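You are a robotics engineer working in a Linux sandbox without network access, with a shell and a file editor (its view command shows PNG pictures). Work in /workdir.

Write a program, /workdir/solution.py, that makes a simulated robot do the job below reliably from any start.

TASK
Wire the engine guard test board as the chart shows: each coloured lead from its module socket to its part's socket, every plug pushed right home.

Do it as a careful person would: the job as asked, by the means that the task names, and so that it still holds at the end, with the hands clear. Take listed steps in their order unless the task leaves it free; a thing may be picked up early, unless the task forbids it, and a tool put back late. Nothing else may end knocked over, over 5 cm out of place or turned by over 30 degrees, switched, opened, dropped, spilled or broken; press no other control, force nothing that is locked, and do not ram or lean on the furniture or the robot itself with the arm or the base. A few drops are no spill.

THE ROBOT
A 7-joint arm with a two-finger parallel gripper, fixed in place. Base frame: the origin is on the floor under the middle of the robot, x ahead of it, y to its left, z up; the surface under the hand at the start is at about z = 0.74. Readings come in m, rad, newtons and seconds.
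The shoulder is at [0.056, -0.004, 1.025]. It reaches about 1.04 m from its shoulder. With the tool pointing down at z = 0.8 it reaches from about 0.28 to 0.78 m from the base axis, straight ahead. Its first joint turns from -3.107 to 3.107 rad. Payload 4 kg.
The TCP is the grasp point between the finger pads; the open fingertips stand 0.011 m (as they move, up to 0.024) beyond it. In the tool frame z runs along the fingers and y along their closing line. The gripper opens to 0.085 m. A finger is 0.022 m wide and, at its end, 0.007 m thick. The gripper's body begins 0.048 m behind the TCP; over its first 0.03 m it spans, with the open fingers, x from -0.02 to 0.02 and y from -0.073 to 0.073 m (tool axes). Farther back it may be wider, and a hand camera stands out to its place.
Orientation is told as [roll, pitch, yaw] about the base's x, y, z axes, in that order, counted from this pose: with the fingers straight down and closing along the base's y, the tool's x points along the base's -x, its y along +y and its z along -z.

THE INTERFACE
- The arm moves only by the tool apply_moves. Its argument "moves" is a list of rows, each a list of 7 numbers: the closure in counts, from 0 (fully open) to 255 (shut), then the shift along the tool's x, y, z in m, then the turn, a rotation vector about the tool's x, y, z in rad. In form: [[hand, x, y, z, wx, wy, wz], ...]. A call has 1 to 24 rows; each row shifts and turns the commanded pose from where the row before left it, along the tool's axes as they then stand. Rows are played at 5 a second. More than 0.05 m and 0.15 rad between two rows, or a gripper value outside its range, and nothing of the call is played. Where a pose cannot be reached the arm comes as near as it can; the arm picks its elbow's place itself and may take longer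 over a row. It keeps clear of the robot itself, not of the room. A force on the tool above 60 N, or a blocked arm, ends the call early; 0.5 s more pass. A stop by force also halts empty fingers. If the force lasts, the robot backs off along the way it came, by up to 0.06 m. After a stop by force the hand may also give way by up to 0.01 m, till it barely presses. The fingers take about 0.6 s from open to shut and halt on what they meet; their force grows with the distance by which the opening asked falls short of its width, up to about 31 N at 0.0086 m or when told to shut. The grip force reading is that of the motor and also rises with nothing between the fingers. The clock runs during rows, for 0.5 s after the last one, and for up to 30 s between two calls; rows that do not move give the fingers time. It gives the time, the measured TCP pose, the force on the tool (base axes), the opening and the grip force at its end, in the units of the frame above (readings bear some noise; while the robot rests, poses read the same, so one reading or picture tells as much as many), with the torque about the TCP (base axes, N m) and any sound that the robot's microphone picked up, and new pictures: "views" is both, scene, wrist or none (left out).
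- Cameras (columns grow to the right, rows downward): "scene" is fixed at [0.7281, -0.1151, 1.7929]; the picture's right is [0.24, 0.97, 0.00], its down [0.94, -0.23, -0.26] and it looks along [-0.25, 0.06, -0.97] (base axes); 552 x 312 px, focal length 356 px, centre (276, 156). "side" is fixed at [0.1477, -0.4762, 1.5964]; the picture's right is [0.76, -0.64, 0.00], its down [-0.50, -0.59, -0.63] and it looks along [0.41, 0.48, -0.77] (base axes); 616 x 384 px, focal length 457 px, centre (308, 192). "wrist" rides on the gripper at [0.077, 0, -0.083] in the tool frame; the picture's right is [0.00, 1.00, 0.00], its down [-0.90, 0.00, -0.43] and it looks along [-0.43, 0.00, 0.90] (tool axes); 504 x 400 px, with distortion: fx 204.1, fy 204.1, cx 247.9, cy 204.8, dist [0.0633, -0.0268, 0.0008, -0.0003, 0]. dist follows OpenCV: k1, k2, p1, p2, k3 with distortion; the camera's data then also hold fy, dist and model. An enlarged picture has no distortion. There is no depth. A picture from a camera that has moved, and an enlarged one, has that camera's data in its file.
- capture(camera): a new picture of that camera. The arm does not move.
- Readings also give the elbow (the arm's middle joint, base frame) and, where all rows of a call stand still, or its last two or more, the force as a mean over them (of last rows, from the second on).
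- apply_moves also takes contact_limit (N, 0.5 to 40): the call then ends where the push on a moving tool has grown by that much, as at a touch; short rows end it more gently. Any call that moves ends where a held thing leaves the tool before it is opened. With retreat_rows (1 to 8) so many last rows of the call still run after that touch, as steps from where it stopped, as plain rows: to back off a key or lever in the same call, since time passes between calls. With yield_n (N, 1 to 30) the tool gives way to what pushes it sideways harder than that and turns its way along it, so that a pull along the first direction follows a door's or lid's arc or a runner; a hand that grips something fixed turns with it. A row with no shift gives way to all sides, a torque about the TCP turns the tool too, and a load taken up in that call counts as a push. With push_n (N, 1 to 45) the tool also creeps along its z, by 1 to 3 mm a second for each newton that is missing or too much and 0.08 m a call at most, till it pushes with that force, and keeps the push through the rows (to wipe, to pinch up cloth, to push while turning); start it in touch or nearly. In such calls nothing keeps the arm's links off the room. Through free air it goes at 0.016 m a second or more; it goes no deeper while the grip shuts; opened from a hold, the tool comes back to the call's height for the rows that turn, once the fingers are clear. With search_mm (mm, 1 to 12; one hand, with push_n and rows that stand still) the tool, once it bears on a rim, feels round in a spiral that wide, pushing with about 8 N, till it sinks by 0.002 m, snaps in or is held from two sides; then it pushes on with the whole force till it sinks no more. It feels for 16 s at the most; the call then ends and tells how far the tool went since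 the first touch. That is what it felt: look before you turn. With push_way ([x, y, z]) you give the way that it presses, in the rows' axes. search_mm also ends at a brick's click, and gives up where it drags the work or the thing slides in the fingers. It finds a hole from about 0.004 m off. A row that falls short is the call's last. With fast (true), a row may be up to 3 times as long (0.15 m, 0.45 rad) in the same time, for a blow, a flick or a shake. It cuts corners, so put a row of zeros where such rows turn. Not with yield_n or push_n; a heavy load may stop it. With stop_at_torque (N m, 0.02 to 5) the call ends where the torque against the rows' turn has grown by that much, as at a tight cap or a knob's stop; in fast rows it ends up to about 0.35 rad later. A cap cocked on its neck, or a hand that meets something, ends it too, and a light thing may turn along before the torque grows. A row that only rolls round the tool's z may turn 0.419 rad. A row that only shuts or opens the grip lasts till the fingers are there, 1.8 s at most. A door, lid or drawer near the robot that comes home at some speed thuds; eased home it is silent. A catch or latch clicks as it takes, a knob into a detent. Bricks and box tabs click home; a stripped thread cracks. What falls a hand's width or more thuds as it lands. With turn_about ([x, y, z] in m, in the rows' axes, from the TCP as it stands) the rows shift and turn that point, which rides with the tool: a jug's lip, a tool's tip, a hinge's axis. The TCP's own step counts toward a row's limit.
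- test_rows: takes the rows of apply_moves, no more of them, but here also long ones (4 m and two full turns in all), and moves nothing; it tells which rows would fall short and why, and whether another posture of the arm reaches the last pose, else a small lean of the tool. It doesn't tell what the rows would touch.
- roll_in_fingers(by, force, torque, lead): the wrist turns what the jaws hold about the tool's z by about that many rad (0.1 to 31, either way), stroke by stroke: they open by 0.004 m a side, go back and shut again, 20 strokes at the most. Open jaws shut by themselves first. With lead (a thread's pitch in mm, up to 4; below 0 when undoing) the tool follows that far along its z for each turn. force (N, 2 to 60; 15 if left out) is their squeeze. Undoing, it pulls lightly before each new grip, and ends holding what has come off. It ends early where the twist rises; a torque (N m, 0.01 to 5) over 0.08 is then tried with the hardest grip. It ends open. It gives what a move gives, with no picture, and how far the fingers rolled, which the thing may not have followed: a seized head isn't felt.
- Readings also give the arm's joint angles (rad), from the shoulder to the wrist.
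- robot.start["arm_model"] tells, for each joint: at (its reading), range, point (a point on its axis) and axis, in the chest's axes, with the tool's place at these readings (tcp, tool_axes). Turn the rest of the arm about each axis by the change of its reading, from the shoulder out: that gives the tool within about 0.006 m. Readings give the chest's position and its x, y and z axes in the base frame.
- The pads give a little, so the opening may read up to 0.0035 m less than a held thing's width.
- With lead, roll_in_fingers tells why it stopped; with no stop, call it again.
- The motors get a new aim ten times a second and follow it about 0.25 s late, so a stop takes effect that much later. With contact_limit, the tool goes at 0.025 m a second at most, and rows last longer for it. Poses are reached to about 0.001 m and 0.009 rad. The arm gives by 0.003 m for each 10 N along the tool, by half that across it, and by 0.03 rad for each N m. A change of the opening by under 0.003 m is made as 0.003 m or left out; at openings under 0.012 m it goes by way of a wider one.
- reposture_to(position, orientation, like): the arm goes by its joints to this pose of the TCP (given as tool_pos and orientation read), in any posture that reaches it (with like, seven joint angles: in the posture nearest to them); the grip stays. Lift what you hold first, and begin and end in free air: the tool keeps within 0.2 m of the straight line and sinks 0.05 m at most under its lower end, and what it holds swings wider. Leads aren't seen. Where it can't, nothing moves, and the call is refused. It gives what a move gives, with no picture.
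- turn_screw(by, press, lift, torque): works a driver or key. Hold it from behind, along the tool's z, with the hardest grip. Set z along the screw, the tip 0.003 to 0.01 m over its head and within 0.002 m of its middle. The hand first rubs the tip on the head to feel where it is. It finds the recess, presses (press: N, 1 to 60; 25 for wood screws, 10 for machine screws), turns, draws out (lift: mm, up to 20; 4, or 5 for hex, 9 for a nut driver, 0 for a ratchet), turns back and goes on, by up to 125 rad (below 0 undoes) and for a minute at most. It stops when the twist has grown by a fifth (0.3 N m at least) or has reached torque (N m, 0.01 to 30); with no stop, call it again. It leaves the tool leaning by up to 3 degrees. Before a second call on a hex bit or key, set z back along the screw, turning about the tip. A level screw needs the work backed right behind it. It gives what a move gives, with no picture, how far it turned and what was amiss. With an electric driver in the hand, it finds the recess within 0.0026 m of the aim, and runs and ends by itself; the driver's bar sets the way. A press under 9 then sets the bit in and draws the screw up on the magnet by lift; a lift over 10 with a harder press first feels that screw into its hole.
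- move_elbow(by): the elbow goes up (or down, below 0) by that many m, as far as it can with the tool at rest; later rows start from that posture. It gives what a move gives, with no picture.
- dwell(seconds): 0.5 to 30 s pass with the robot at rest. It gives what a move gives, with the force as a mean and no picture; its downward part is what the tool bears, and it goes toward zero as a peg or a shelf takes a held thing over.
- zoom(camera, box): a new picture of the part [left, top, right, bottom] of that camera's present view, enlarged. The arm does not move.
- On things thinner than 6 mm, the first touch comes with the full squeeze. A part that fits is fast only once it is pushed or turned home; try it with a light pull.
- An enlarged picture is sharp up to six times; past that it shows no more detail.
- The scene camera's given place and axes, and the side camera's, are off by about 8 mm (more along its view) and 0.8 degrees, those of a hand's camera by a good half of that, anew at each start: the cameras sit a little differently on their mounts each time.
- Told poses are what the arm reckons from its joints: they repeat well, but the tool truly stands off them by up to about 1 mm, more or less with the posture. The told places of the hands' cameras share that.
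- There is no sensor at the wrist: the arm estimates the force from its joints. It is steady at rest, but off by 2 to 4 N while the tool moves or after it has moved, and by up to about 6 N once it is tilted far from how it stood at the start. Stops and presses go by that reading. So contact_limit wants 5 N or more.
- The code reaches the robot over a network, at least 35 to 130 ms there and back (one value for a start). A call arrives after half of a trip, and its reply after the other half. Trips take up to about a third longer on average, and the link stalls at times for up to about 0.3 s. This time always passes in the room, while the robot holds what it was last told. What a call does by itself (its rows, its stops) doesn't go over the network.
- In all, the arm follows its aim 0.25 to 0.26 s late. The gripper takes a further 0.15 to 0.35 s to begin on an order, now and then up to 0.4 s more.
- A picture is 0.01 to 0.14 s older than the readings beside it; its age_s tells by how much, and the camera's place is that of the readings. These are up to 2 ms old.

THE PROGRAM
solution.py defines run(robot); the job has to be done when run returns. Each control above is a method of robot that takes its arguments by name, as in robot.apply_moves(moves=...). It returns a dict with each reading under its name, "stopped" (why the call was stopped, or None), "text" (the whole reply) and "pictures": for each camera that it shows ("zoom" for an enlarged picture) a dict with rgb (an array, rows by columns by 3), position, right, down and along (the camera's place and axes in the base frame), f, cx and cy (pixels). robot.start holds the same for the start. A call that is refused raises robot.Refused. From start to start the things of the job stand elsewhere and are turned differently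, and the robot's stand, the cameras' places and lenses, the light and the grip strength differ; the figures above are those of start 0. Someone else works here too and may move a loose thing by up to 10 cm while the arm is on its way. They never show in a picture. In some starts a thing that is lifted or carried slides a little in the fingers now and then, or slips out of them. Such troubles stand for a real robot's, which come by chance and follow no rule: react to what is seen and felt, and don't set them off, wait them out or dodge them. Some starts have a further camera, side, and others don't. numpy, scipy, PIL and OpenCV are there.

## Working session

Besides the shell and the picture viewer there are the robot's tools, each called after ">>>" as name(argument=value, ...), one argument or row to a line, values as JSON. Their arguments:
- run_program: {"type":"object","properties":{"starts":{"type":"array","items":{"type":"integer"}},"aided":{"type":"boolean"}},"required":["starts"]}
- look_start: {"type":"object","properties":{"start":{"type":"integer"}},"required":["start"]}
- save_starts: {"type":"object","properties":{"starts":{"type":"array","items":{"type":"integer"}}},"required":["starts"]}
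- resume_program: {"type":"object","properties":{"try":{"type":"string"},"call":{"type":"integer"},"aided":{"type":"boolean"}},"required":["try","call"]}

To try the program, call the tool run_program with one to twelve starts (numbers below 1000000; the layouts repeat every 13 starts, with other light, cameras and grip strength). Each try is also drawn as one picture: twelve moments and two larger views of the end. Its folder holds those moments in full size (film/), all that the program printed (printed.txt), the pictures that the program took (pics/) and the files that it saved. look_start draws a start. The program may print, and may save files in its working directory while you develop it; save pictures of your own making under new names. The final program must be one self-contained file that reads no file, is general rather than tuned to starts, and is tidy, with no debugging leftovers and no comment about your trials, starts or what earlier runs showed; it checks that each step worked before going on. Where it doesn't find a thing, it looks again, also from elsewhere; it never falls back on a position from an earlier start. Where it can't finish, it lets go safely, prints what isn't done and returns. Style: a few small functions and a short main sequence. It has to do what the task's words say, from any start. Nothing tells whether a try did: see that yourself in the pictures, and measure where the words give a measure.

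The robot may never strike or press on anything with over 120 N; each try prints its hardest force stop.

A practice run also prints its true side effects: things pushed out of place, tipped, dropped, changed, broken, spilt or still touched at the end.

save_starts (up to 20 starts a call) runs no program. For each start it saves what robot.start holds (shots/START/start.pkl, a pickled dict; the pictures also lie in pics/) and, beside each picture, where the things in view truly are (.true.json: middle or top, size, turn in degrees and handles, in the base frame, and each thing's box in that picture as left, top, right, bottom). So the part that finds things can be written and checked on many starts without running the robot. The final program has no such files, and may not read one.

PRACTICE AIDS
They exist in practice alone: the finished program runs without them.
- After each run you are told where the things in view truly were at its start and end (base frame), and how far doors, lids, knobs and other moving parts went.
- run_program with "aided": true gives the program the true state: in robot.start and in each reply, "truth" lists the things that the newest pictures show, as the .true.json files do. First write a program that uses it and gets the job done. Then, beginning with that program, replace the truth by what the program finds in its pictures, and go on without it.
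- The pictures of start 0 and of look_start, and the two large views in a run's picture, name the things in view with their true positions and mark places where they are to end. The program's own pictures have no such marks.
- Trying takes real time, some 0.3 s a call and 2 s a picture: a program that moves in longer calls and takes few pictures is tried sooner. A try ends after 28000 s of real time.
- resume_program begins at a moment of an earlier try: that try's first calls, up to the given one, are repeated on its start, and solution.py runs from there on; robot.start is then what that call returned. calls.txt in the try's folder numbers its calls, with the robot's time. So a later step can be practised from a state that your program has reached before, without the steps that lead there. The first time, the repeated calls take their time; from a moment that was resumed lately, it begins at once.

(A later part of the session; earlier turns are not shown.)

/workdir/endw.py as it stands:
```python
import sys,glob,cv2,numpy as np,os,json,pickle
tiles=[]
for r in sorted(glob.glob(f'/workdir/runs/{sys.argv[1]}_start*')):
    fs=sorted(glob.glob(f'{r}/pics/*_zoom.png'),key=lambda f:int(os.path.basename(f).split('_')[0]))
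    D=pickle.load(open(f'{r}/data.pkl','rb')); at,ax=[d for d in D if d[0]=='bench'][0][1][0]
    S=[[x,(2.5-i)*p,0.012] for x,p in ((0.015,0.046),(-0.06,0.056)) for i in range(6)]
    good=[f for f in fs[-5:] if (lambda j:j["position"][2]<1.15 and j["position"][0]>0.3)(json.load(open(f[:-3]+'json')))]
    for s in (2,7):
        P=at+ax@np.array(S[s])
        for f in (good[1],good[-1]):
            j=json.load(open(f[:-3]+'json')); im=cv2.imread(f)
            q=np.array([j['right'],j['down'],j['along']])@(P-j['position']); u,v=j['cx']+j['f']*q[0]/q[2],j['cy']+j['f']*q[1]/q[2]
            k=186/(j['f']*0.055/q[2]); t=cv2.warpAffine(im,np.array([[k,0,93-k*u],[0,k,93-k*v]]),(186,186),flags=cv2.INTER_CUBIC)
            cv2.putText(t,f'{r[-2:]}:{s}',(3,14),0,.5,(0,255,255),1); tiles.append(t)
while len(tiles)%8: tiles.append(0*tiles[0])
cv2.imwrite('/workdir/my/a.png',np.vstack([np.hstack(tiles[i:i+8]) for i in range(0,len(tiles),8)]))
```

>>> run_program(
  starts=[96,97,98,99,100,101,102,103,104,105,106,107],
)

```text
start 96: the program ran to its end; ended at 2897 s after 1778 calls; force stops 0; side effects: none; picture: runs/035_start96/film.png
truly, at the start (base frame, m): green test lead middle [0.575, 0.192, 0.754]; green test plug middle [0.534, 0.147, 0.746], turned -104.0 degrees; green test plug middle [0.647, 0.177, 0.77], turned 90.0 degrees; black test lead middle [0.71, 0.256, 0.752]; black test plug middle [0.689, 0.177, 0.77], turned 90.0 degrees; black test plug middle [0.731, 0.177, 0.77], turned 90.0 degrees; blue test lead middle [0.836, 0.183, 0.756]; blue test plug middle [0.79, 0.144, 0.747], turned -86.0 degrees; blue test plug middle [0.842, 0.223, 0.746], turned 123.0 degrees; yellow test lead middle [0.665, -0.307, 0.761]; yellow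 test plug middle [0.574, -0.307, 0.747], turned -9.0 degrees; yellow test plug middle [0.671, -0.261, 0.746], turned 78.0 degrees; red test lead middle [0.71, -0.376, 0.752]; red test plug middle [0.689, -0.297, 0.77], turned -90.0 degrees; red test plug middle [0.731, -0.297, 0.77], turned -90.0 degrees; white test lead middle [0.853, -0.367, 0.749]
truly, at the end (base frame, m): green test lead middle [0.631, 0.023, 0.776]; green test plug middle [0.72, 0.011, 0.775], turned 162.0 degrees; green test plug middle [0.645, -0.03, 0.775], turned 159.0 degrees; black test lead middle [0.626, -0.231, 0.779]; black test plug middle [0.72, -0.175, 0.775], turned -177.0 degrees; black test plug middle [0.645, -0.202, 0.775], turned -160.0 degrees; blue test lead middle [0.638, -0.093, 0.789]; blue test plug middle [0.72, -0.129, 0.775], turned -180.0 degrees; blue test plug middle [0.645, -0.09, 0.775], turned -156.0 degrees; yellow test lead middle [0.662, 0.101, 0.793]; yellow test plug middle [0.645, 0.082, 0.775], turned 157.0 degrees; yellow test plug middle [0.727, 0.06, 0.775], turned 63.0 degrees; red test lead middle [0.614, -0.1, 0.796]; red test plug middle [0.72, -0.083, 0.775], turned 180.0 degrees; red test plug middle [0.645, -0.145, 0.775], turned -161.0 degrees; white test lead middle [0.639, 0.036, 0.78]
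plugged 12 clock 2897.1

start 97: the program ran to its end; ended at 2980 s after 1671 calls; force stops 0; side effects: none; picture: runs/035_start97/film.png
truly, at the start (base frame, m): green test lead middle [0.398, -0.063, 0.748]; green test plug middle [0.331, -0.011, 0.746], turned -94.0 degrees; green test plug middle [0.404, 0.026, 0.747], turned -74.0 degrees; black test lead middle [0.61, 0.206, 0.752]; black test plug middle [0.589, 0.127, 0.77], turned 90.0 degrees; black test plug middle [0.631, 0.127, 0.77], turned 90.0 degrees; blue test lead middle [0.694, 0.206, 0.752]; blue test plug middle [0.673, 0.127, 0.77], turned 90.0 degrees; blue test plug middle [0.715, 0.127, 0.77], turned 90.0 degrees; yellow test lead middle [0.538, -0.379, 0.759]; yellow test plug middle [0.441, -0.358, 0.747], turned 17.0 degrees; yellow test plug middle [0.552, -0.307, 0.747], turned -102.0 degrees; red test lead middle [0.628, -0.372, 0.762]; red test plug middle [0.589, -0.347, 0.77], turned -90.0 degrees; red test plug middle [0.627, -0.311, 0.746], turned 81.0 degrees; white test lead middle [0.678, -0.368, 0.76]
truly, at the end (base frame, m): green test lead middle [0.532, -0.028, 0.789]; green test plug middle [0.545, -0.08, 0.775], turned 156.0 degrees; green test plug middle [0.62, -0.041, 0.775], turned 178.0 degrees; black test lead middle [0.537, -0.29, 0.782]; black test plug middle [0.62, -0.225, 0.775], turned -178.0 degrees; black test plug middle [0.546, -0.252, 0.775], turned -154.0 degrees; blue test lead middle [0.517, -0.2, 0.788]; blue test plug middle [0.62, -0.179, 0.775], turned -179.0 degrees; blue test plug middle [0.546, -0.14, 0.775], turned -156.0 degrees; yellow test lead middle [0.52, 0.039, 0.779]; yellow test plug middle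 [0.62, 0.005, 0.775], turned -177.0 degrees; yellow test plug middle [0.545, 0.032, 0.775], turned 157.0 degrees; red test lead middle [0.544, -0.168, 0.781]; red test plug middle [0.545, -0.196, 0.775], turned -158.0 degrees; red test plug middle [0.62, -0.133, 0.775], turned -179.0 degrees; white test lead middle [0.56, -0.023, 0.783]
plugged 12 clock 2980.1

start 98: the program ran to its end; ended at 3094 s after 1800 calls; force stops 0; side effects: none; picture: runs/035_start98/film.png
truly, at the start (base frame, m): green test lead middle [0.473, 0.246, 0.749]; green test plug middle [0.445, 0.189, 0.748], turned 174.0 degrees; green test plug middle [0.547, 0.177, 0.77], turned 90.0 degrees; black test lead middle [0.61, 0.256, 0.752]; black test plug middle [0.589, 0.177, 0.77], turned 90.0 degrees; black test plug middle [0.631, 0.177, 0.77], turned 90.0 degrees; blue test lead middle [0.71, 0.205, 0.755]; blue test plug middle [0.679, 0.135, 0.75], turned -124.0 degrees; blue test plug middle [0.775, 0.222, 0.746], turned 42.0 degrees; yellow test lead middle [0.543, -0.329, 0.758]; yellow test plug middle [0.505, -0.297, 0.77], turned -93.0 degrees; yellow test plug middle [0.535, -0.258, 0.749], turned 130.0 degrees; red test lead middle [0.611, -0.376, 0.752]; red test plug middle [0.589, -0.297, 0.77], turned -87.0 degrees; red test plug middle [0.631, -0.297, 0.77], turned -90.0 degrees; white test lead middle [0.714, -0.374, 0.75]
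truly, at the end (base frame, m): green test lead middle [0.529, 0.031, 0.778]; green test plug middle [0.62, 0.009, 0.775], turned 180.0 degrees; green test plug middle [0.545, -0.03, 0.775], turned 156.0 degrees; black test lead middle [0.517, -0.178, 0.785]; black test plug middle [0.62, -0.175, 0.776], turned 179.0 degrees; black test plug middle [0.546, -0.202, 0.775], turned -155.0 degrees; blue test lead middle [0.56, -0.122, 0.782]; blue test plug middle [0.62, -0.129, 0.775], turned -175.0 degrees; blue test plug middle [0.545, -0.09, 0.775], turned -155.0 degrees; yellow test lead middle [0.538, 0.084, 0.795]; yellow test plug middle [0.545, 0.082, 0.775], turned 161.0 degrees; yellow test plug middle [0.62, 0.055, 0.775], turned -180.0 degrees; red test lead middle [0.508, -0.101, 0.773]; red test plug middle [0.62, -0.083, 0.775], turned 178.0 degrees; red test plug middle [0.545, -0.146, 0.775], turned -158.0 degrees; white test lead middle [0.538, 0.035, 0.78]
plugged 12 clock 3093.9

start 99: the program ran to its end; ended at 3115 s after 1819 calls; force stops 0; side effects: none; picture: runs/035_start99/film.png
truly, at the start (base frame, m): green test lead middle [0.517, 0.25, 0.749]; green test plug middle [0.445, 0.205, 0.746], turned -23.0 degrees; green test plug middle [0.547, 0.177, 0.77], turned 90.0 degrees; black test lead middle [0.61, 0.256, 0.751]; black test plug middle [0.589, 0.177, 0.77], turned 90.0 degrees; black test plug middle [0.631, 0.177, 0.77], turned 90.0 degrees; blue test lead middle [0.67, 0.202, 0.762]; blue test plug middle [0.7, 0.138, 0.746], turned 74.0 degrees; blue test plug middle [0.755, 0.24, 0.747], turned -165.0 degrees; yellow test lead middle [0.447, -0.303, 0.749]; yellow test plug middle [0.408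, -0.252, 0.746], turned 108.0 degrees; yellow test plug middle [0.547, -0.297, 0.77], turned -90.0 degrees; red test lead middle [0.61, -0.376, 0.752]; red test plug middle [0.589, -0.297, 0.77], turned -90.0 degrees; red test plug middle [0.631, -0.297, 0.77], turned -90.0 degrees; white test lead middle [0.706, -0.308, 0.761]
truly, at the end (base frame, m): green test lead middle [0.536, 0.028, 0.776]; green test plug middle [0.62, 0.009, 0.775], turned -178.0 degrees; green test plug middle [0.545, -0.03, 0.775], turned 156.0 degrees; black test lead middle [0.528, -0.232, 0.783]; black test plug middle [0.62, -0.175, 0.775], turned -178.0 degrees; black test plug middle [0.545, -0.202, 0.775], turned -160.0 degrees; blue test lead middle [0.535, -0.097, 0.799]; blue test plug middle [0.545, -0.09, 0.775], turned -159.0 degrees; blue test plug middle [0.62, -0.129, 0.775], turned -179.0 degrees; yellow test lead middle [0.552, 0.123, 0.779]; yellow test plug middle [0.62, 0.055, 0.775], turned -180.0 degrees; yellow test plug middle [0.545, 0.082, 0.775], turned 157.0 degrees; red test lead middle [0.535, -0.115, 0.793]; red test plug middle [0.62, -0.083, 0.775], turned 177.0 degrees; red test plug middle [0.545, -0.146, 0.775], turned -156.0 degrees; white test lead middle [0.537, -0.028, 0.796]
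plugged 12 clock 3114.6

start 100: the program ran to its end; ended at 6186 s after 3880 calls; force stops 0; side effects: none; picture: runs/035_start100/film.png
truly, at the start (base frame, m): green test lead middle [0.477, 0.113, 0.777]; green test plug middle [0.426, 0.105, 0.746], turned -83.0 degrees; green test plug middle [0.549, 0.134, 0.746], turned 108.0 degrees; black test lead middle [0.597, 0.217, 0.761]; black test plug middle [0.608, 0.142, 0.747], turned 64.0 degrees; black test plug middle [0.631, 0.177, 0.77], turned 90.0 degrees; blue test lead middle [0.735, 0.155, 0.774]; blue test plug middle [0.669, 0.139, 0.752], turned 79.0 degrees; blue test plug middle [0.748, 0.254, 0.747], turned -85.0 degrees; yellow test lead middle [0.425, -0.216, 0.744]; yellow test plug middle [0.373, -0.232, 0.746], turned -136.0 degrees; yellow test plug middle [0.408, -0.157, 0.748], turned 75.0 degrees; red test lead middle [0.61, -0.376, 0.752]; red test plug middle [0.589, -0.297, 0.77], turned -90.0 degrees; red test plug middle [0.631, -0.297, 0.77], turned -90.0 degrees; white test lead middle [0.73, -0.324, 0.766]
truly, at the end (base frame, m): green test lead middle [0.553, -0.055, 0.794]; green test plug middle [0.62, 0.009, 0.775], turned -178.0 degrees; green test plug middle [0.545, -0.03, 0.775], turned 165.0 degrees; black test lead middle [0.537, -0.158, 0.784]; black test plug middle [0.62, -0.174, 0.775], turned 168.0 degrees; black test plug middle [0.545, -0.201, 0.775], turned -164.0 degrees; blue test lead middle [0.574, -0.141, 0.783]; blue test plug middle [0.62, -0.131, 0.775], turned -157.0 degrees; blue test plug middle [0.545, -0.088, 0.775], turned -180.0 degrees; yellow test lead middle [0.59, 0.033, 0.791]; yellow test plug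 middle [0.623, 0.06, 0.775], turned 114.0 degrees; yellow test plug middle [0.546, 0.077, 0.775], turned -136.0 degrees; red test lead middle [0.536, -0.133, 0.798]; red test plug middle [0.546, -0.146, 0.775], turned -154.0 degrees; red test plug middle [0.62, -0.083, 0.775], turned 179.0 degrees; white test lead middle [0.583, 0.011, 0.79]
plugged 12 clock 6186.2

start 101: the program ran to its end; ended at 3682 s after 2359 calls; force stops 0; side effects: none; picture: runs/035_start101/film.png
truly, at the start (base frame, m): green test lead middle [0.587, 0.198, 0.749]; green test plug middle [0.553, 0.114, 0.747], turned 109.0 degrees; green test plug middle [0.647, 0.127, 0.77], turned 90.0 degrees; black test lead middle [0.745, 0.157, 0.762]; black test plug middle [0.689, 0.127, 0.77], turned 90.0 degrees; black test plug middle [0.743, 0.089, 0.747], turned -95.0 degrees; blue test lead middle [0.857, 0.183, 0.748]; blue test plug middle [0.773, 0.128, 0.77], turned 89.0 degrees; blue test plug middle [0.891, 0.141, 0.746], turned -38.0 degrees; yellow test lead middle [0.575, -0.416, 0.747]; yellow test plug middle [0.547, -0.382, 0.746], turned 142.0 degrees; yellow test plug middle [0.647, -0.347, 0.77], turned -90.0 degrees; red test lead middle [0.71, -0.426, 0.752]; red test plug middle [0.689, -0.347, 0.77], turned -90.0 degrees; red test plug middle [0.731, -0.347, 0.77], turned -90.0 degrees; white test lead middle [0.827, -0.413, 0.755]
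truly, at the end (base frame, m): green test lead middle [0.628, -0.055, 0.787]; green test plug middle [0.72, -0.041, 0.775], turned -179.0 degrees; green test plug middle [0.645, -0.08, 0.775], turned 157.0 degrees; black test lead middle [0.621, -0.254, 0.772]; black test plug middle [0.646, -0.252, 0.775], turned -154.0 degrees; black test plug middle [0.72, -0.223, 0.775], turned 163.0 degrees; blue test lead middle [0.632, -0.127, 0.791]; blue test plug middle [0.645, -0.14, 0.775], turned -154.0 degrees; blue test plug middle [0.72, -0.179, 0.775], turned 180.0 degrees; yellow test lead middle [0.63, -0.026, 0.792]; yellow test plug middle [0.721, 0.002, 0.775], turned -146.0 degrees; yellow test plug middle [0.645, 0.032, 0.775], turned 165.0 degrees; red test lead middle [0.622, -0.148, 0.787]; red test plug middle [0.722, -0.136, 0.776], turned -133.0 degrees; red test plug middle [0.645, -0.196, 0.775], turned -160.0 degrees; white test lead middle [0.626, -0.053, 0.785]
plugged 12 clock 3681.5

start 102: the program ran to its end; ended at 2493 s after 1422 calls; force stops 0; side effects: none; picture: runs/035_start102/film.png
truly, at the start (base frame, m): green test lead middle [0.441, 0.118, 0.756]; green test plug middle [0.381, 0.117, 0.747], turned 77.0 degrees; green test plug middle [0.402, 0.014, 0.747], turned 44.0 degrees; black test lead middle [0.644, 0.201, 0.763]; black test plug middle [0.589, 0.177, 0.77], turned 90.0 degrees; black test plug middle [0.641, 0.145, 0.747], turned -90.0 degrees; blue test lead middle [0.67, 0.278, 0.749]; blue test plug middle [0.673, 0.178, 0.77], turned 90.0 degrees; blue test plug middle [0.755, 0.257, 0.747], turned 124.0 degrees; yellow test lead middle [0.526, -0.376, 0.752]; yellow test plug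 middle [0.505, -0.297, 0.77], turned -90.0 degrees; yellow test plug middle [0.547, -0.297, 0.77], turned -90.0 degrees; red test lead middle [0.61, -0.376, 0.751]; red test plug middle [0.589, -0.297, 0.77], turned -90.0 degrees; red test plug middle [0.631, -0.297, 0.77], turned -91.0 degrees; white test lead middle [0.644, -0.295, 0.768]
truly, at the end (base frame, m): green test lead middle [0.521, 0.014, 0.794]; green test plug middle [0.62, 0.009, 0.775], turned 179.0 degrees; green test plug middle [0.545, -0.03, 0.775], turned 157.0 degrees; black test lead middle [0.511, -0.201, 0.775]; black test plug middle [0.545, -0.202, 0.775], turned -159.0 degrees; black test plug middle [0.62, -0.175, 0.775], turned 178.0 degrees; blue test lead middle [0.519, -0.143, 0.787]; blue test plug middle [0.546, -0.09, 0.775], turned -155.0 degrees; blue test plug middle [0.62, -0.129, 0.775], turned 180.0 degrees; yellow test lead middle [0.529, 0.06, 0.791]; yellow test plug middle [0.545, 0.082, 0.775], turned 156.0 degrees; yellow test plug middle [0.62, 0.055, 0.775], turned 179.0 degrees; red test lead middle [0.527, -0.136, 0.791]; red test plug middle [0.545, -0.146, 0.775], turned -157.0 degrees; red test plug middle [0.62, -0.083, 0.775], turned -177.0 degrees; white test lead middle [0.565, -0.015, 0.808]
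plugged 12 clock 2493.3

start 103: the program ran to its end; ended at 2355 s after 1400 calls; force stops 0; side effects: none; picture: runs/035_start103/film.png
truly, at the start (base frame, m): green test lead middle [0.38, 0.16, 0.746]; green test plug middle [0.368, 0.083, 0.747], turned 136.0 degrees; green test plug middle [0.437, 0.092, 0.747], turned 74.0 degrees; black test lead middle [0.61, 0.206, 0.752]; black test plug middle [0.589, 0.127, 0.77], turned 90.0 degrees; black test plug middle [0.631, 0.127, 0.77], turned 90.0 degrees; blue test lead middle [0.669, 0.188, 0.759]; blue test plug middle [0.665, 0.107, 0.77], turned 24.0 degrees; blue test plug middle [0.757, 0.205, 0.747], turned -180.0 degrees; yellow test lead middle [0.468, -0.295, 0.757]; yellow test plug middle [0.412, -0.247, 0.747], turned -50.0 degrees; yellow test plug middle [0.46, -0.206, 0.746], turned -64.0 degrees; red test lead middle [0.588, -0.391, 0.754]; red test plug middle [0.561, -0.303, 0.748], turned -79.0 degrees; red test plug middle [0.631, -0.347, 0.77], turned -90.0 degrees; white test lead middle [0.694, -0.425, 0.752]
truly, at the end (base frame, m): green test lead middle [0.524, -0.016, 0.784]; green test plug middle [0.545, -0.08, 0.775], turned 159.0 degrees; green test plug middle [0.62, -0.041, 0.775], turned 180.0 degrees; black test lead middle [0.529, -0.255, 0.794]; black test plug middle [0.545, -0.252, 0.775], turned -157.0 degrees; black test plug middle [0.62, -0.223, 0.775], turned 160.0 degrees; blue test lead middle [0.528, -0.194, 0.792]; blue test plug middle [0.545, -0.14, 0.775], turned -158.0 degrees; blue test plug middle [0.62, -0.179, 0.775], turned -180.0 degrees; yellow test lead middle [0.547, 0.071, 0.784]; yellow test plug middle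 [0.62, 0.005, 0.775], turned -179.0 degrees; yellow test plug middle [0.545, 0.032, 0.775], turned 157.0 degrees; red test lead middle [0.516, -0.165, 0.785]; red test plug middle [0.62, -0.133, 0.775], turned -180.0 degrees; red test plug middle [0.545, -0.196, 0.775], turned -156.0 degrees; white test lead middle [0.518, -0.058, 0.793]
plugged 12 clock 2354.6

start 104: the program ran to its end; ended at 3007 s after 1774 calls; force stops 0; side effects: none; picture: runs/035_start104/film.png
truly, at the start (base frame, m): green test lead middle [0.416, 0.11, 0.745]; green test plug middle [0.324, 0.171, 0.747], turned 17.0 degrees; green test plug middle [0.407, 0.061, 0.746], turned -127.0 degrees; black test lead middle [0.642, 0.21, 0.761]; black test plug middle [0.589, 0.177, 0.77], turned 90.0 degrees; black test plug middle [0.632, 0.145, 0.748], turned -84.0 degrees; blue test lead middle [0.694, 0.256, 0.752]; blue test plug middle [0.673, 0.177, 0.77], turned 90.0 degrees; blue test plug middle [0.715, 0.177, 0.77], turned 90.0 degrees; yellow test lead middle [0.526, -0.376, 0.752]; yellow test plug middle [0.505, -0.297, 0.77], turned -90.0 degrees; yellow test plug middle [0.547, -0.297, 0.77], turned -90.0 degrees; red test lead middle [0.597, -0.317, 0.765]; red test plug middle [0.589, -0.268, 0.769], turned 75.0 degrees; red test plug middle [0.631, -0.297, 0.77], turned -90.0 degrees; white test lead middle [0.715, -0.365, 0.751]
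truly, at the end (base frame, m): green test lead middle [0.516, 0.026, 0.786]; green test plug middle [0.545, -0.031, 0.775], turned 171.0 degrees; green test plug middle [0.62, 0.009, 0.775], turned -179.0 degrees; black test lead middle [0.559, -0.19, 0.795]; black test plug middle [0.545, -0.201, 0.775], turned -161.0 degrees; black test plug middle [0.62, -0.175, 0.775], turned -175.0 degrees; blue test lead middle [0.552, -0.135, 0.792]; blue test plug middle [0.62, -0.129, 0.775], turned -179.0 degrees; blue test plug middle [0.546, -0.09, 0.775], turned -154.0 degrees; yellow test lead middle [0.534, 0.115, 0.785]; yellow test plug middle [0.62, 0.055, 0.775], turned -179.0 degrees; yellow test plug middle [0.545, 0.082, 0.775], turned 157.0 degrees; red test lead middle [0.546, -0.12, 0.797]; red test plug middle [0.62, -0.083, 0.775], turned -179.0 degrees; red test plug middle [0.545, -0.146, 0.775], turned -158.0 degrees; white test lead middle [0.539, 0.034, 0.781]
plugged 12 clock 3006.8

start 105: the program ran to its end; ended at 2919 s after 1710 calls; force stops 0; side effects: none; picture: runs/035_start105/film.png
truly, at the start (base frame, m): green test lead middle [0.427, 0.249, 0.751]; green test plug middle [0.371, 0.213, 0.746], turned -48.0 degrees; green test plug middle [0.436, 0.191, 0.747], turned 98.0 degrees; black test lead middle [0.59, 0.282, 0.786]; black test plug middle [0.579, 0.232, 0.746], turned 90.0 degrees; black test plug middle [0.645, 0.233, 0.747], turned 87.0 degrees; blue test lead middle [0.714, 0.366, 0.749]; blue test plug middle [0.673, 0.277, 0.77], turned 90.0 degrees; blue test plug middle [0.756, 0.309, 0.747], turned 46.0 degrees; yellow test lead middle [0.486, -0.25, 0.748]; yellow test plug middle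 [0.422, -0.157, 0.747], turned -59.0 degrees; yellow test plug middle [0.547, -0.197, 0.77], turned -90.0 degrees; red test lead middle [0.632, -0.242, 0.762]; red test plug middle [0.589, -0.197, 0.77], turned -90.0 degrees; red test plug middle [0.645, -0.161, 0.747], turned -119.0 degrees; white test lead middle [0.694, -0.275, 0.752]
truly, at the end (base frame, m): green test lead middle [0.54, 0.118, 0.783]; green test plug middle [0.62, 0.11, 0.775], turned 177.0 degrees; green test plug middle [0.545, 0.07, 0.775], turned 154.0 degrees; black test lead middle [0.58, -0.125, 0.782]; black test plug middle [0.545, -0.1, 0.775], turned -179.0 degrees; black test plug middle [0.62, -0.075, 0.775], turned 179.0 degrees; blue test lead middle [0.516, 0.0, 0.791]; blue test plug middle [0.546, 0.01, 0.775], turned -153.0 degrees; blue test plug middle [0.62, -0.029, 0.775], turned 180.0 degrees; yellow test lead middle [0.529, 0.208, 0.792]; yellow test plug middle [0.62, 0.155, 0.775], turned -176.0 degrees; yellow test plug middle [0.545, 0.182, 0.775], turned 156.0 degrees; red test lead middle [0.552, -0.062, 0.784]; red test plug middle [0.546, -0.046, 0.775], turned -153.0 degrees; red test plug middle [0.62, 0.017, 0.775], turned -177.0 degrees; white test lead middle [0.518, 0.092, 0.787]
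plugged 12 clock 2919.1

start 106: the program ran to its end; ended at 2404 s after 1470 calls; force stops 0; side effects: none; picture: runs/035_start106/film.png
truly, at the start (base frame, m): green test lead middle [0.537, 0.253, 0.751]; green test plug middle [0.487, 0.187, 0.746], turned -35.0 degrees; green test plug middle [0.597, 0.227, 0.77], turned 90.0 degrees; black test lead middle [0.693, 0.255, 0.758]; black test plug middle [0.639, 0.227, 0.77], turned 90.0 degrees; black test plug middle [0.67, 0.189, 0.748], turned -75.0 degrees; blue test lead middle [0.702, 0.266, 0.759]; blue test plug middle [0.709, 0.184, 0.752], turned 93.0 degrees; blue test plug middle [0.765, 0.227, 0.77], turned 90.0 degrees; yellow test lead middle [0.514, -0.285, 0.752]; yellow test plug middle [0.433, -0.301, 0.747], turned -34.0 degrees; yellow test plug middle [0.491, -0.194, 0.746], turned -106.0 degrees; red test lead middle [0.66, -0.326, 0.752]; red test plug middle [0.639, -0.247, 0.77], turned -90.0 degrees; red test plug middle [0.681, -0.247, 0.77], turned -90.0 degrees; white test lead middle [0.771, -0.306, 0.754]
truly, at the end (base frame, m): green test lead middle [0.584, 0.077, 0.776]; green test plug middle [0.67, 0.059, 0.775], turned -179.0 degrees; green test plug middle [0.595, 0.02, 0.775], turned 156.0 degrees; black test lead middle [0.571, -0.151, 0.772]; black test plug middle [0.595, -0.152, 0.775], turned -156.0 degrees; black test plug middle [0.67, -0.123, 0.775], turned 161.0 degrees; blue test lead middle [0.581, -0.085, 0.793]; blue test plug middle [0.67, -0.079, 0.775], turned -178.0 degrees; blue test plug middle [0.595, -0.04, 0.775], turned -154.0 degrees; yellow test lead middle [0.589, 0.171, 0.78]; yellow test plug middle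 [0.67, 0.105, 0.775], turned 179.0 degrees; yellow test plug middle [0.595, 0.132, 0.775], turned 159.0 degrees; red test lead middle [0.593, -0.096, 0.782]; red test plug middle [0.595, -0.096, 0.775], turned -158.0 degrees; red test plug middle [0.67, -0.033, 0.775], turned 179.0 degrees; white test lead middle [0.595, 0.082, 0.783]
plugged 12 clock 2404.2

start 107: the program ran to its end; ended at 2575 s after 1496 calls; force stops 0; side effects: none; picture: runs/035_start107/film.png
truly, at the start (base frame, m): green test lead middle [0.541, 0.238, 0.749]; green test plug middle [0.466, 0.188, 0.746], turned 17.0 degrees; green test plug middle [0.535, 0.159, 0.77], turned 57.0 degrees; black test lead middle [0.611, 0.197, 0.766]; black test plug middle [0.597, 0.142, 0.747], turned -94.0 degrees; black test plug middle [0.63, 0.14, 0.75], turned 105.0 degrees; blue test lead middle [0.696, 0.137, 0.787]; blue test plug middle [0.71, 0.138, 0.746], turned -71.0 degrees; blue test plug middle [0.759, 0.126, 0.746], turned 146.0 degrees; yellow test lead middle [0.524, -0.389, 0.748]; yellow test plug middle [0.451, -0.334, 0.747], turned -73.0 degrees; yellow test plug middle [0.547, -0.297, 0.77], turned -91.0 degrees; red test lead middle [0.574, -0.327, 0.761]; red test plug middle [0.564, -0.264, 0.746], turned 107.0 degrees; red test plug middle [0.631, -0.297, 0.77], turned -90.0 degrees; white test lead middle [0.687, -0.391, 0.748]
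truly, at the end (base frame, m): green test lead middle [0.519, 0.016, 0.793]; green test plug middle [0.62, 0.008, 0.775], turned -162.0 degrees; green test plug middle [0.545, -0.03, 0.775], turned 156.0 degrees; black test lead middle [0.531, -0.221, 0.771]; black test plug middle [0.62, -0.173, 0.775], turned 161.0 degrees; black test plug middle [0.545, -0.2, 0.775], turned -176.0 degrees; blue test lead middle [0.533, -0.091, 0.785]; blue test plug middle [0.545, -0.09, 0.775], turned -158.0 degrees; blue test plug middle [0.62, -0.129, 0.775], turned -180.0 degrees; yellow test lead middle [0.519, 0.06, 0.786]; yellow test plug middle [0.62, 0.055, 0.775], turned -180.0 degrees; yellow test plug middle [0.545, 0.082, 0.775], turned 160.0 degrees; red test lead middle [0.536, -0.129, 0.782]; red test plug middle [0.62, -0.083, 0.775], turned 178.0 degrees; red test plug middle [0.546, -0.146, 0.775], turned -152.0 degrees; white test lead middle [0.552, 0.035, 0.78]
plugged 12 clock 2575.3
```

```bash
cd /workdir && export OMP_NUM_THREADS=1; python summ.py 035 | cut -c1-220; echo; grep -H -B2 "   seen " runs/035_*/log.txt | grep -v examine | grep -v '^--' | sed 's/runs.035_start//; s/.log.txt.//' | cut -c1-150; echo; grep -n "felt 5\|press 5" runs/035_start98/log.txt; grep -n "felt 3\|press 3" runs/035_start101/log.txt; cat endv.py
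```

```text
035_start100 52 8gre:L 8gre:Ip2+ 6yel:L 6yel:I+ 11bla:I+ 10red:L 10red:I+ 9blu:I+ 7whi:Ip2+ 2whi:L[slip][carry] 2whi:L[take] 2whi:L[carry] 2whi:L 2whi:Ix[press] 2whi:xxxxxxx0 2whi:xxxxx0 7whi:I[POP][carry] INSPECT+++++ 7
035_start101 35 8gre:I+ 6yel:I+ 11bla:I+ 10red:L 10red:I+ 7whi:I+ 9blu:I+ 4blu:L 4blu:L 4blu:L 4blu:L 4blu:L 4blu:L 4blu:L 4blu:L 2whi:L 2whi:I+ 3red:I[press] 3red:I[POP]+ INSPECT++++++++ 5bla:I+ 0yel:I+ 1gre:I+ 4blu:L 4
035_start102 19 8gre:L 8gre:I+ 6yel:xL 6yel:I+ 11bla:I+ 10red:L 10red:I+ 7whi:I+ 9blu:I+ 4blu:I+ 2whi:I+ 3red:L 3red:I+ 5bla:L 5bla:L 5bla:I+ 0yel:I+ 1gre:I+ INSPECT++++++++++++
035_start103 20 8gre:I+ 6yel:I+ 11bla:L 11bla:I+ 10red:I+ 9blu:Ip2+ 7whi:L 7whi:I+ 2whi:L 2whi:L 2whi:L 2whi:I+ 4blu:I+ 3red:I+ 5bla:xI+ 0yel:L 0yel:I+ 1gre:L 1gre:I+ INSPECT++++++++++++
035_start104 28 8gre:I+ 6yel:L 6yel:I+ 10red:I+ 11bla:I+ 9blu:L 9blu:I+ 7whi:I+ 2whi:L 2whi:I+ 4blu:I+ 5bla:L 5bla:L 5bla:L 5bla:L 5bla:L 5bla:L 5bla:I+ 3red:L 3red:I+ 0yel:L 0yel:I+ 1gre:L 1gre:I[press] 1gre:xC 1gre:C 1
035_start105 25 8gre:L 8gre:I+ 6yel:I+ 11bla:C 11bla:L 11bla:I[reach][carry] 11bla:I+ 10red:I[pin] 10red:I+ 7whi:L 7whi:I+ 9blu:I+ 4blu:L 4blu:L 4blu:I+ 2whi:I+ 3red:I+ 5bla:I+ 0yel:L 0yel:I+ 1gre:L 1gre:I[slip][pin] 1gr
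035_start106 22 8gre:I+ 6yel:L 6yel:I+ 10red:L 10red:I+ 11bla:I+ 9blu:I+ 7whi:I+ 2whi:L 2whi:I+ 4blu:I+ 5bla:L 5bla:L 5bla:L 5bla:I+ 3red:I+ 0yel:L 0yel:I+ 1gre:L 1gre:L 1gre:I+ INSPECT++++++++++++
035_start107 22 8gre:I+ 6yel:I+ 11bla:C 11bla:I+ 10red:Ip2+ 7whi:I+ 9blu:C 9blu:I+ 4blu:I+ 2whi:I+ 3red:L 3red:L 3red:L 3red:I+ 5bla:L 5bla:L 5bla:I+ 0yel:L 0yel:L 0yel:I+ 1gre:I+ INSPECT++++++++++++
035_start96 24 8gre:I+ 6yel:L 6yel:I+ 11bla:L 11bla:I+ 10red:L 10red:I+ 7whi:I+ 9blu:C[take] 9blu:C 9blu:L 9blu:I+ 4blu:L 4blu:I+ 2whi:I+ 3red:I+ 5bla:I+ 0yel:I[press] 0yel:I[POP]+ INSPECT+++++++++++ 1gre:L 1gre:L 1gre:I
035_start97 25 8gre:L 8gre:I[reach][reach][reach][take] 8gre:L 8gre:I+ 6yel:L 6yel:I+ 11bla:L 11bla:I+ 10red:I+ 9blu:L 9blu:I+ 7whi:C 7whi:I+ 2whi:L 2whi:I+ 4blu:L 4blu:I+ 3red:L 3red:I+ 5bla:L 5bla:I+ 0yel:L 0yel:I+ 1gr
035_start98 24 8gre:I+ 6yel:I+ 11bla:I[carry] 11bla:I+ 10red:L 10red:I+ 7whi:xI+ 9blu:L 9blu:L 9blu:L 9blu:I+ 4blu:I+ 2whi:L 2whi:I+ 3red:I+ 5bla:I+ 0yel:I[press] 0yel:I[POP][press] INSPECT++++++++++ 0yel:L 0yel:L 0yel:I
035_start99 28 6yel:I+ 8gre:I+ 11bla:L 11bla:I+ 10red:L 10red:I+ 9blu:L 9blu:L 9blu:L 9blu:L 7whi:L 7whi:I+ 9blu:L 9blu:L 9blu:I+ 4blu:I+ 2whi:L 2whi:I[take] 2whi:L 2whi:I+ 3red:I+ 5bla:L 5bla:I+ 1gre:L 1gre:I+ 0yel:L 0y

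100[1250]    felt 7 2.7 2.7/12/3
100[1280]    seen 7 2.1
100[1732]    felt 2 2.3 4.4/14/2 2.8/16/4 2.0/18/5 1.8/21/5 1.2/24/7 2.3/10/0
100[1761]    seen 2 nan
100[2366]    felt 6 2.5 2.5/11/1
100[2392]    seen 6 0.1
100[2759]    felt 6 2.2 2.2/11/2
100[2785]    seen 6 -0.1
100[2965]    felt 7 1.1 1.1/10/3
100[2996]    seen 7 0.6
100[5954]    felt 0 3.8 3.8/13/2
100[5977]    seen 0 3.4
100[6008]    felt 1 2.3 2.3/10/1
100[6031]    seen 1 -0.7
100[6091]    felt 7 2.5 2.5/12/3
100[6117]    seen 7 -0.1
101[700]    felt 10 1.7 1.7/9/3
101[722]    seen 10 1.5
101[1785]    felt 3 2.5 2.5/10/2
101[1809]    seen 3 2.5
101[1831]    felt 3 3.6 2.6/9/2 2.6/12/2 2.6/15/3 2.6/18/4 2.1/20/3 2.1/24/2 3.6/8/3
101[1852]    seen 3 3.0
101[2004]    felt 7 2.2 2.2/10/2
101[2024]    seen 7 -0.5
101[2044]    felt 9 2.4 2.4/10/2
101[2065]    seen 9 -0.6
101[2678]    felt 4 2.8 2.8/9/2
101[2705]    seen 4 2.2
101[2726]    felt 4 3.5 2.6/12/2 2.6/14/2 2.6/17/2 2.7/19/1 1.9/21/2 1.9/24/4 3.5/11/2
101[2748]    seen 4 2.9
101[3010]    felt 9 2.7 2.7/11/3
101[3030]    seen 9 -0.3
101[3557]    felt 3 0.9 0.9/8/4
101[3578]    seen 3 0.5
102[1118]    felt 7 1.2 1.2/8/0
102[1144]    seen 7 0.7
102[1549]    felt 2 2.3 2.3/9/2
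102[1575]    seen 2 -0.7
102[2380]    felt 8 1.9 1.9/12/2
102[2407]    seen 8 -0.3
102[2427]    felt 10 2.0 2.0/10/2
102[2454]    seen 10 -0.4
103[1638]    felt 3 1.6 1.6/7/2
103[1663]    seen 3 1.1
104[1274]    felt 2 1.2 1.2/8/1
104[1299]    seen 2 0.8
104[2955]    felt 11 1.9 1.9/9/1
104[2981]    seen 11 -1.4
106[190]    felt 8 0.9 0.9/9/3
106[212]    seen 8 0.7
107[1386]    felt 2 0.9 0.9/8/2
107[1412]    seen 2 0.6
96[913]    felt 10 1.2 1.2/6/2
96[934]    seen 10 0.8
96[2171]    felt 0 1.7 1.7/9/2
96[2197]    seen 0 1.8
96[2220]    felt 0 2.0 1.8/11/5 1.8/15/5 1.8/17/5 1.8/20/4 1.4/20/3 1.4/23/4 1.3/26/3 2.0/9/4
96[2242]    seen 0 2.1
96[2442]    felt 9 2.2 2.2/8/3
96[2463]    seen 9 -0.1
96[2828]    felt 9 2.1 2.1/10/2
96[2850]    seen 9 -0.5
97[487]    felt 8 1.1 1.1/12/3
97[520]    seen 8 1.0
98[2060]    felt 5 1.1 1.1/7/2
98[2085]    seen 5 0.4
98[2188]    felt 0 2.7 2.7/12/4
98[2214]    seen 0 2.0
98[2234]    felt 0 2.6 2.4/14/3 2.4/18/4 1.1/19/2 1.1/21/3 1.1/26/2 2.6/12/4
98[2256]    seen 0 1.9
98[2349]    felt 0 3.4 3.4/15/4
98[2375]    seen 0 2.7
98[2394]    felt 0 2.5 3.3/16/3 1.7/17/2 1.7/21/3 1.6/24/2 2.5/11/2
98[2416]    seen 0 1.8
98[2459]    felt 5 0.9 0.9/8/2
98[2481]    seen 5 0.2
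98[2985]    felt 5 0.9 0.9/9/2
98[3007]    seen 5 0.4
99[3032]    felt 8 1.8 1.8/9/1
99[3058]    seen 8 -0.8

163:[2060]    felt 5 1.1 1.1/7/2
166:[2085]   press 5 True
205:[2459]    felt 5 0.9 0.9/8/2
208:[2481]   press 5 True
260:[2985]    felt 5 0.9 0.9/9/2
263:[3007]   press 5 True
167:[1785]    felt 3 2.5 2.5/10/2
171:[1831]    felt 3 3.6 2.6/9/2 2.6/12/2 2.6/15/3 2.6/18/4 2.1/20/3 2.1/24/2 3.6/8/3
174:[1852]   press 3 False
186:[1958]    felt 3 0.3 0.5/9/4 0.5/11/5 0.5/15/6 0.5/17/7 0.5/20/6 0.5/23/7 0.3/3/1
187:[1958]   press 3 True
191:[1985]   press 3 True
287:[2963]   press 3 True
359:[3557]    felt 3 0.9 0.9/8/4
362:[3578]   press 3 True
import sys,glob,cv2,numpy as np,os,json
rows=[]
for a in sys.argv[1:]:
    r,s=a.split(':'); s=int(s)
    fs=sorted(glob.glob(f'/workdir/runs/{r}/pics/*_zoom.png'),key=lambda f:int(os.path.basename(f).split('_')[0]))
    import pickle
    D=pickle.load(open(f'/workdir/runs/{r}/data.pkl','rb')); at,ax=[d for d in D if d[0]=='bench'][0][1][0]
    S=[[x,(2.5-i)*p,0.012] for x,p in ((0.015,0.046),(-0.06,0.056)) for i in range(6)]
    P=at+ax@np.array(S[s]); row=[]
    for f in fs[-5:]:
        j=json.load(open(f[:-3]+'json')); im=cv2.imread(f)
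        if j["position"][2]>1.15 or j["position"][0]<0.3: continue
        q=np.array([j['right'],j['down'],j['along']])@(P-j['position']); u,v=j['cx']+j['f']*q[0]/q[2],j['cy']+j['f']*q[1]/q[2]
        k=375/(j['f']*0.09/q[2]); row.append(cv2.warpAffine(im,np.array([[k,0,187-k*u],[0,k,150-k*v]]),(375,300),flags=cv2.INTER_CUBIC))
    rows.append(np.hstack((row+[np.zeros((300,375,3),np.uint8)]*4)[:4]))
cv2.imwrite('/workdir/my/a.png',np.vstack(rows))
```

```bash
cd /workdir && export OMP_NUM_THREADS=1 && python endw.py 035
```

```text
(no output)
```

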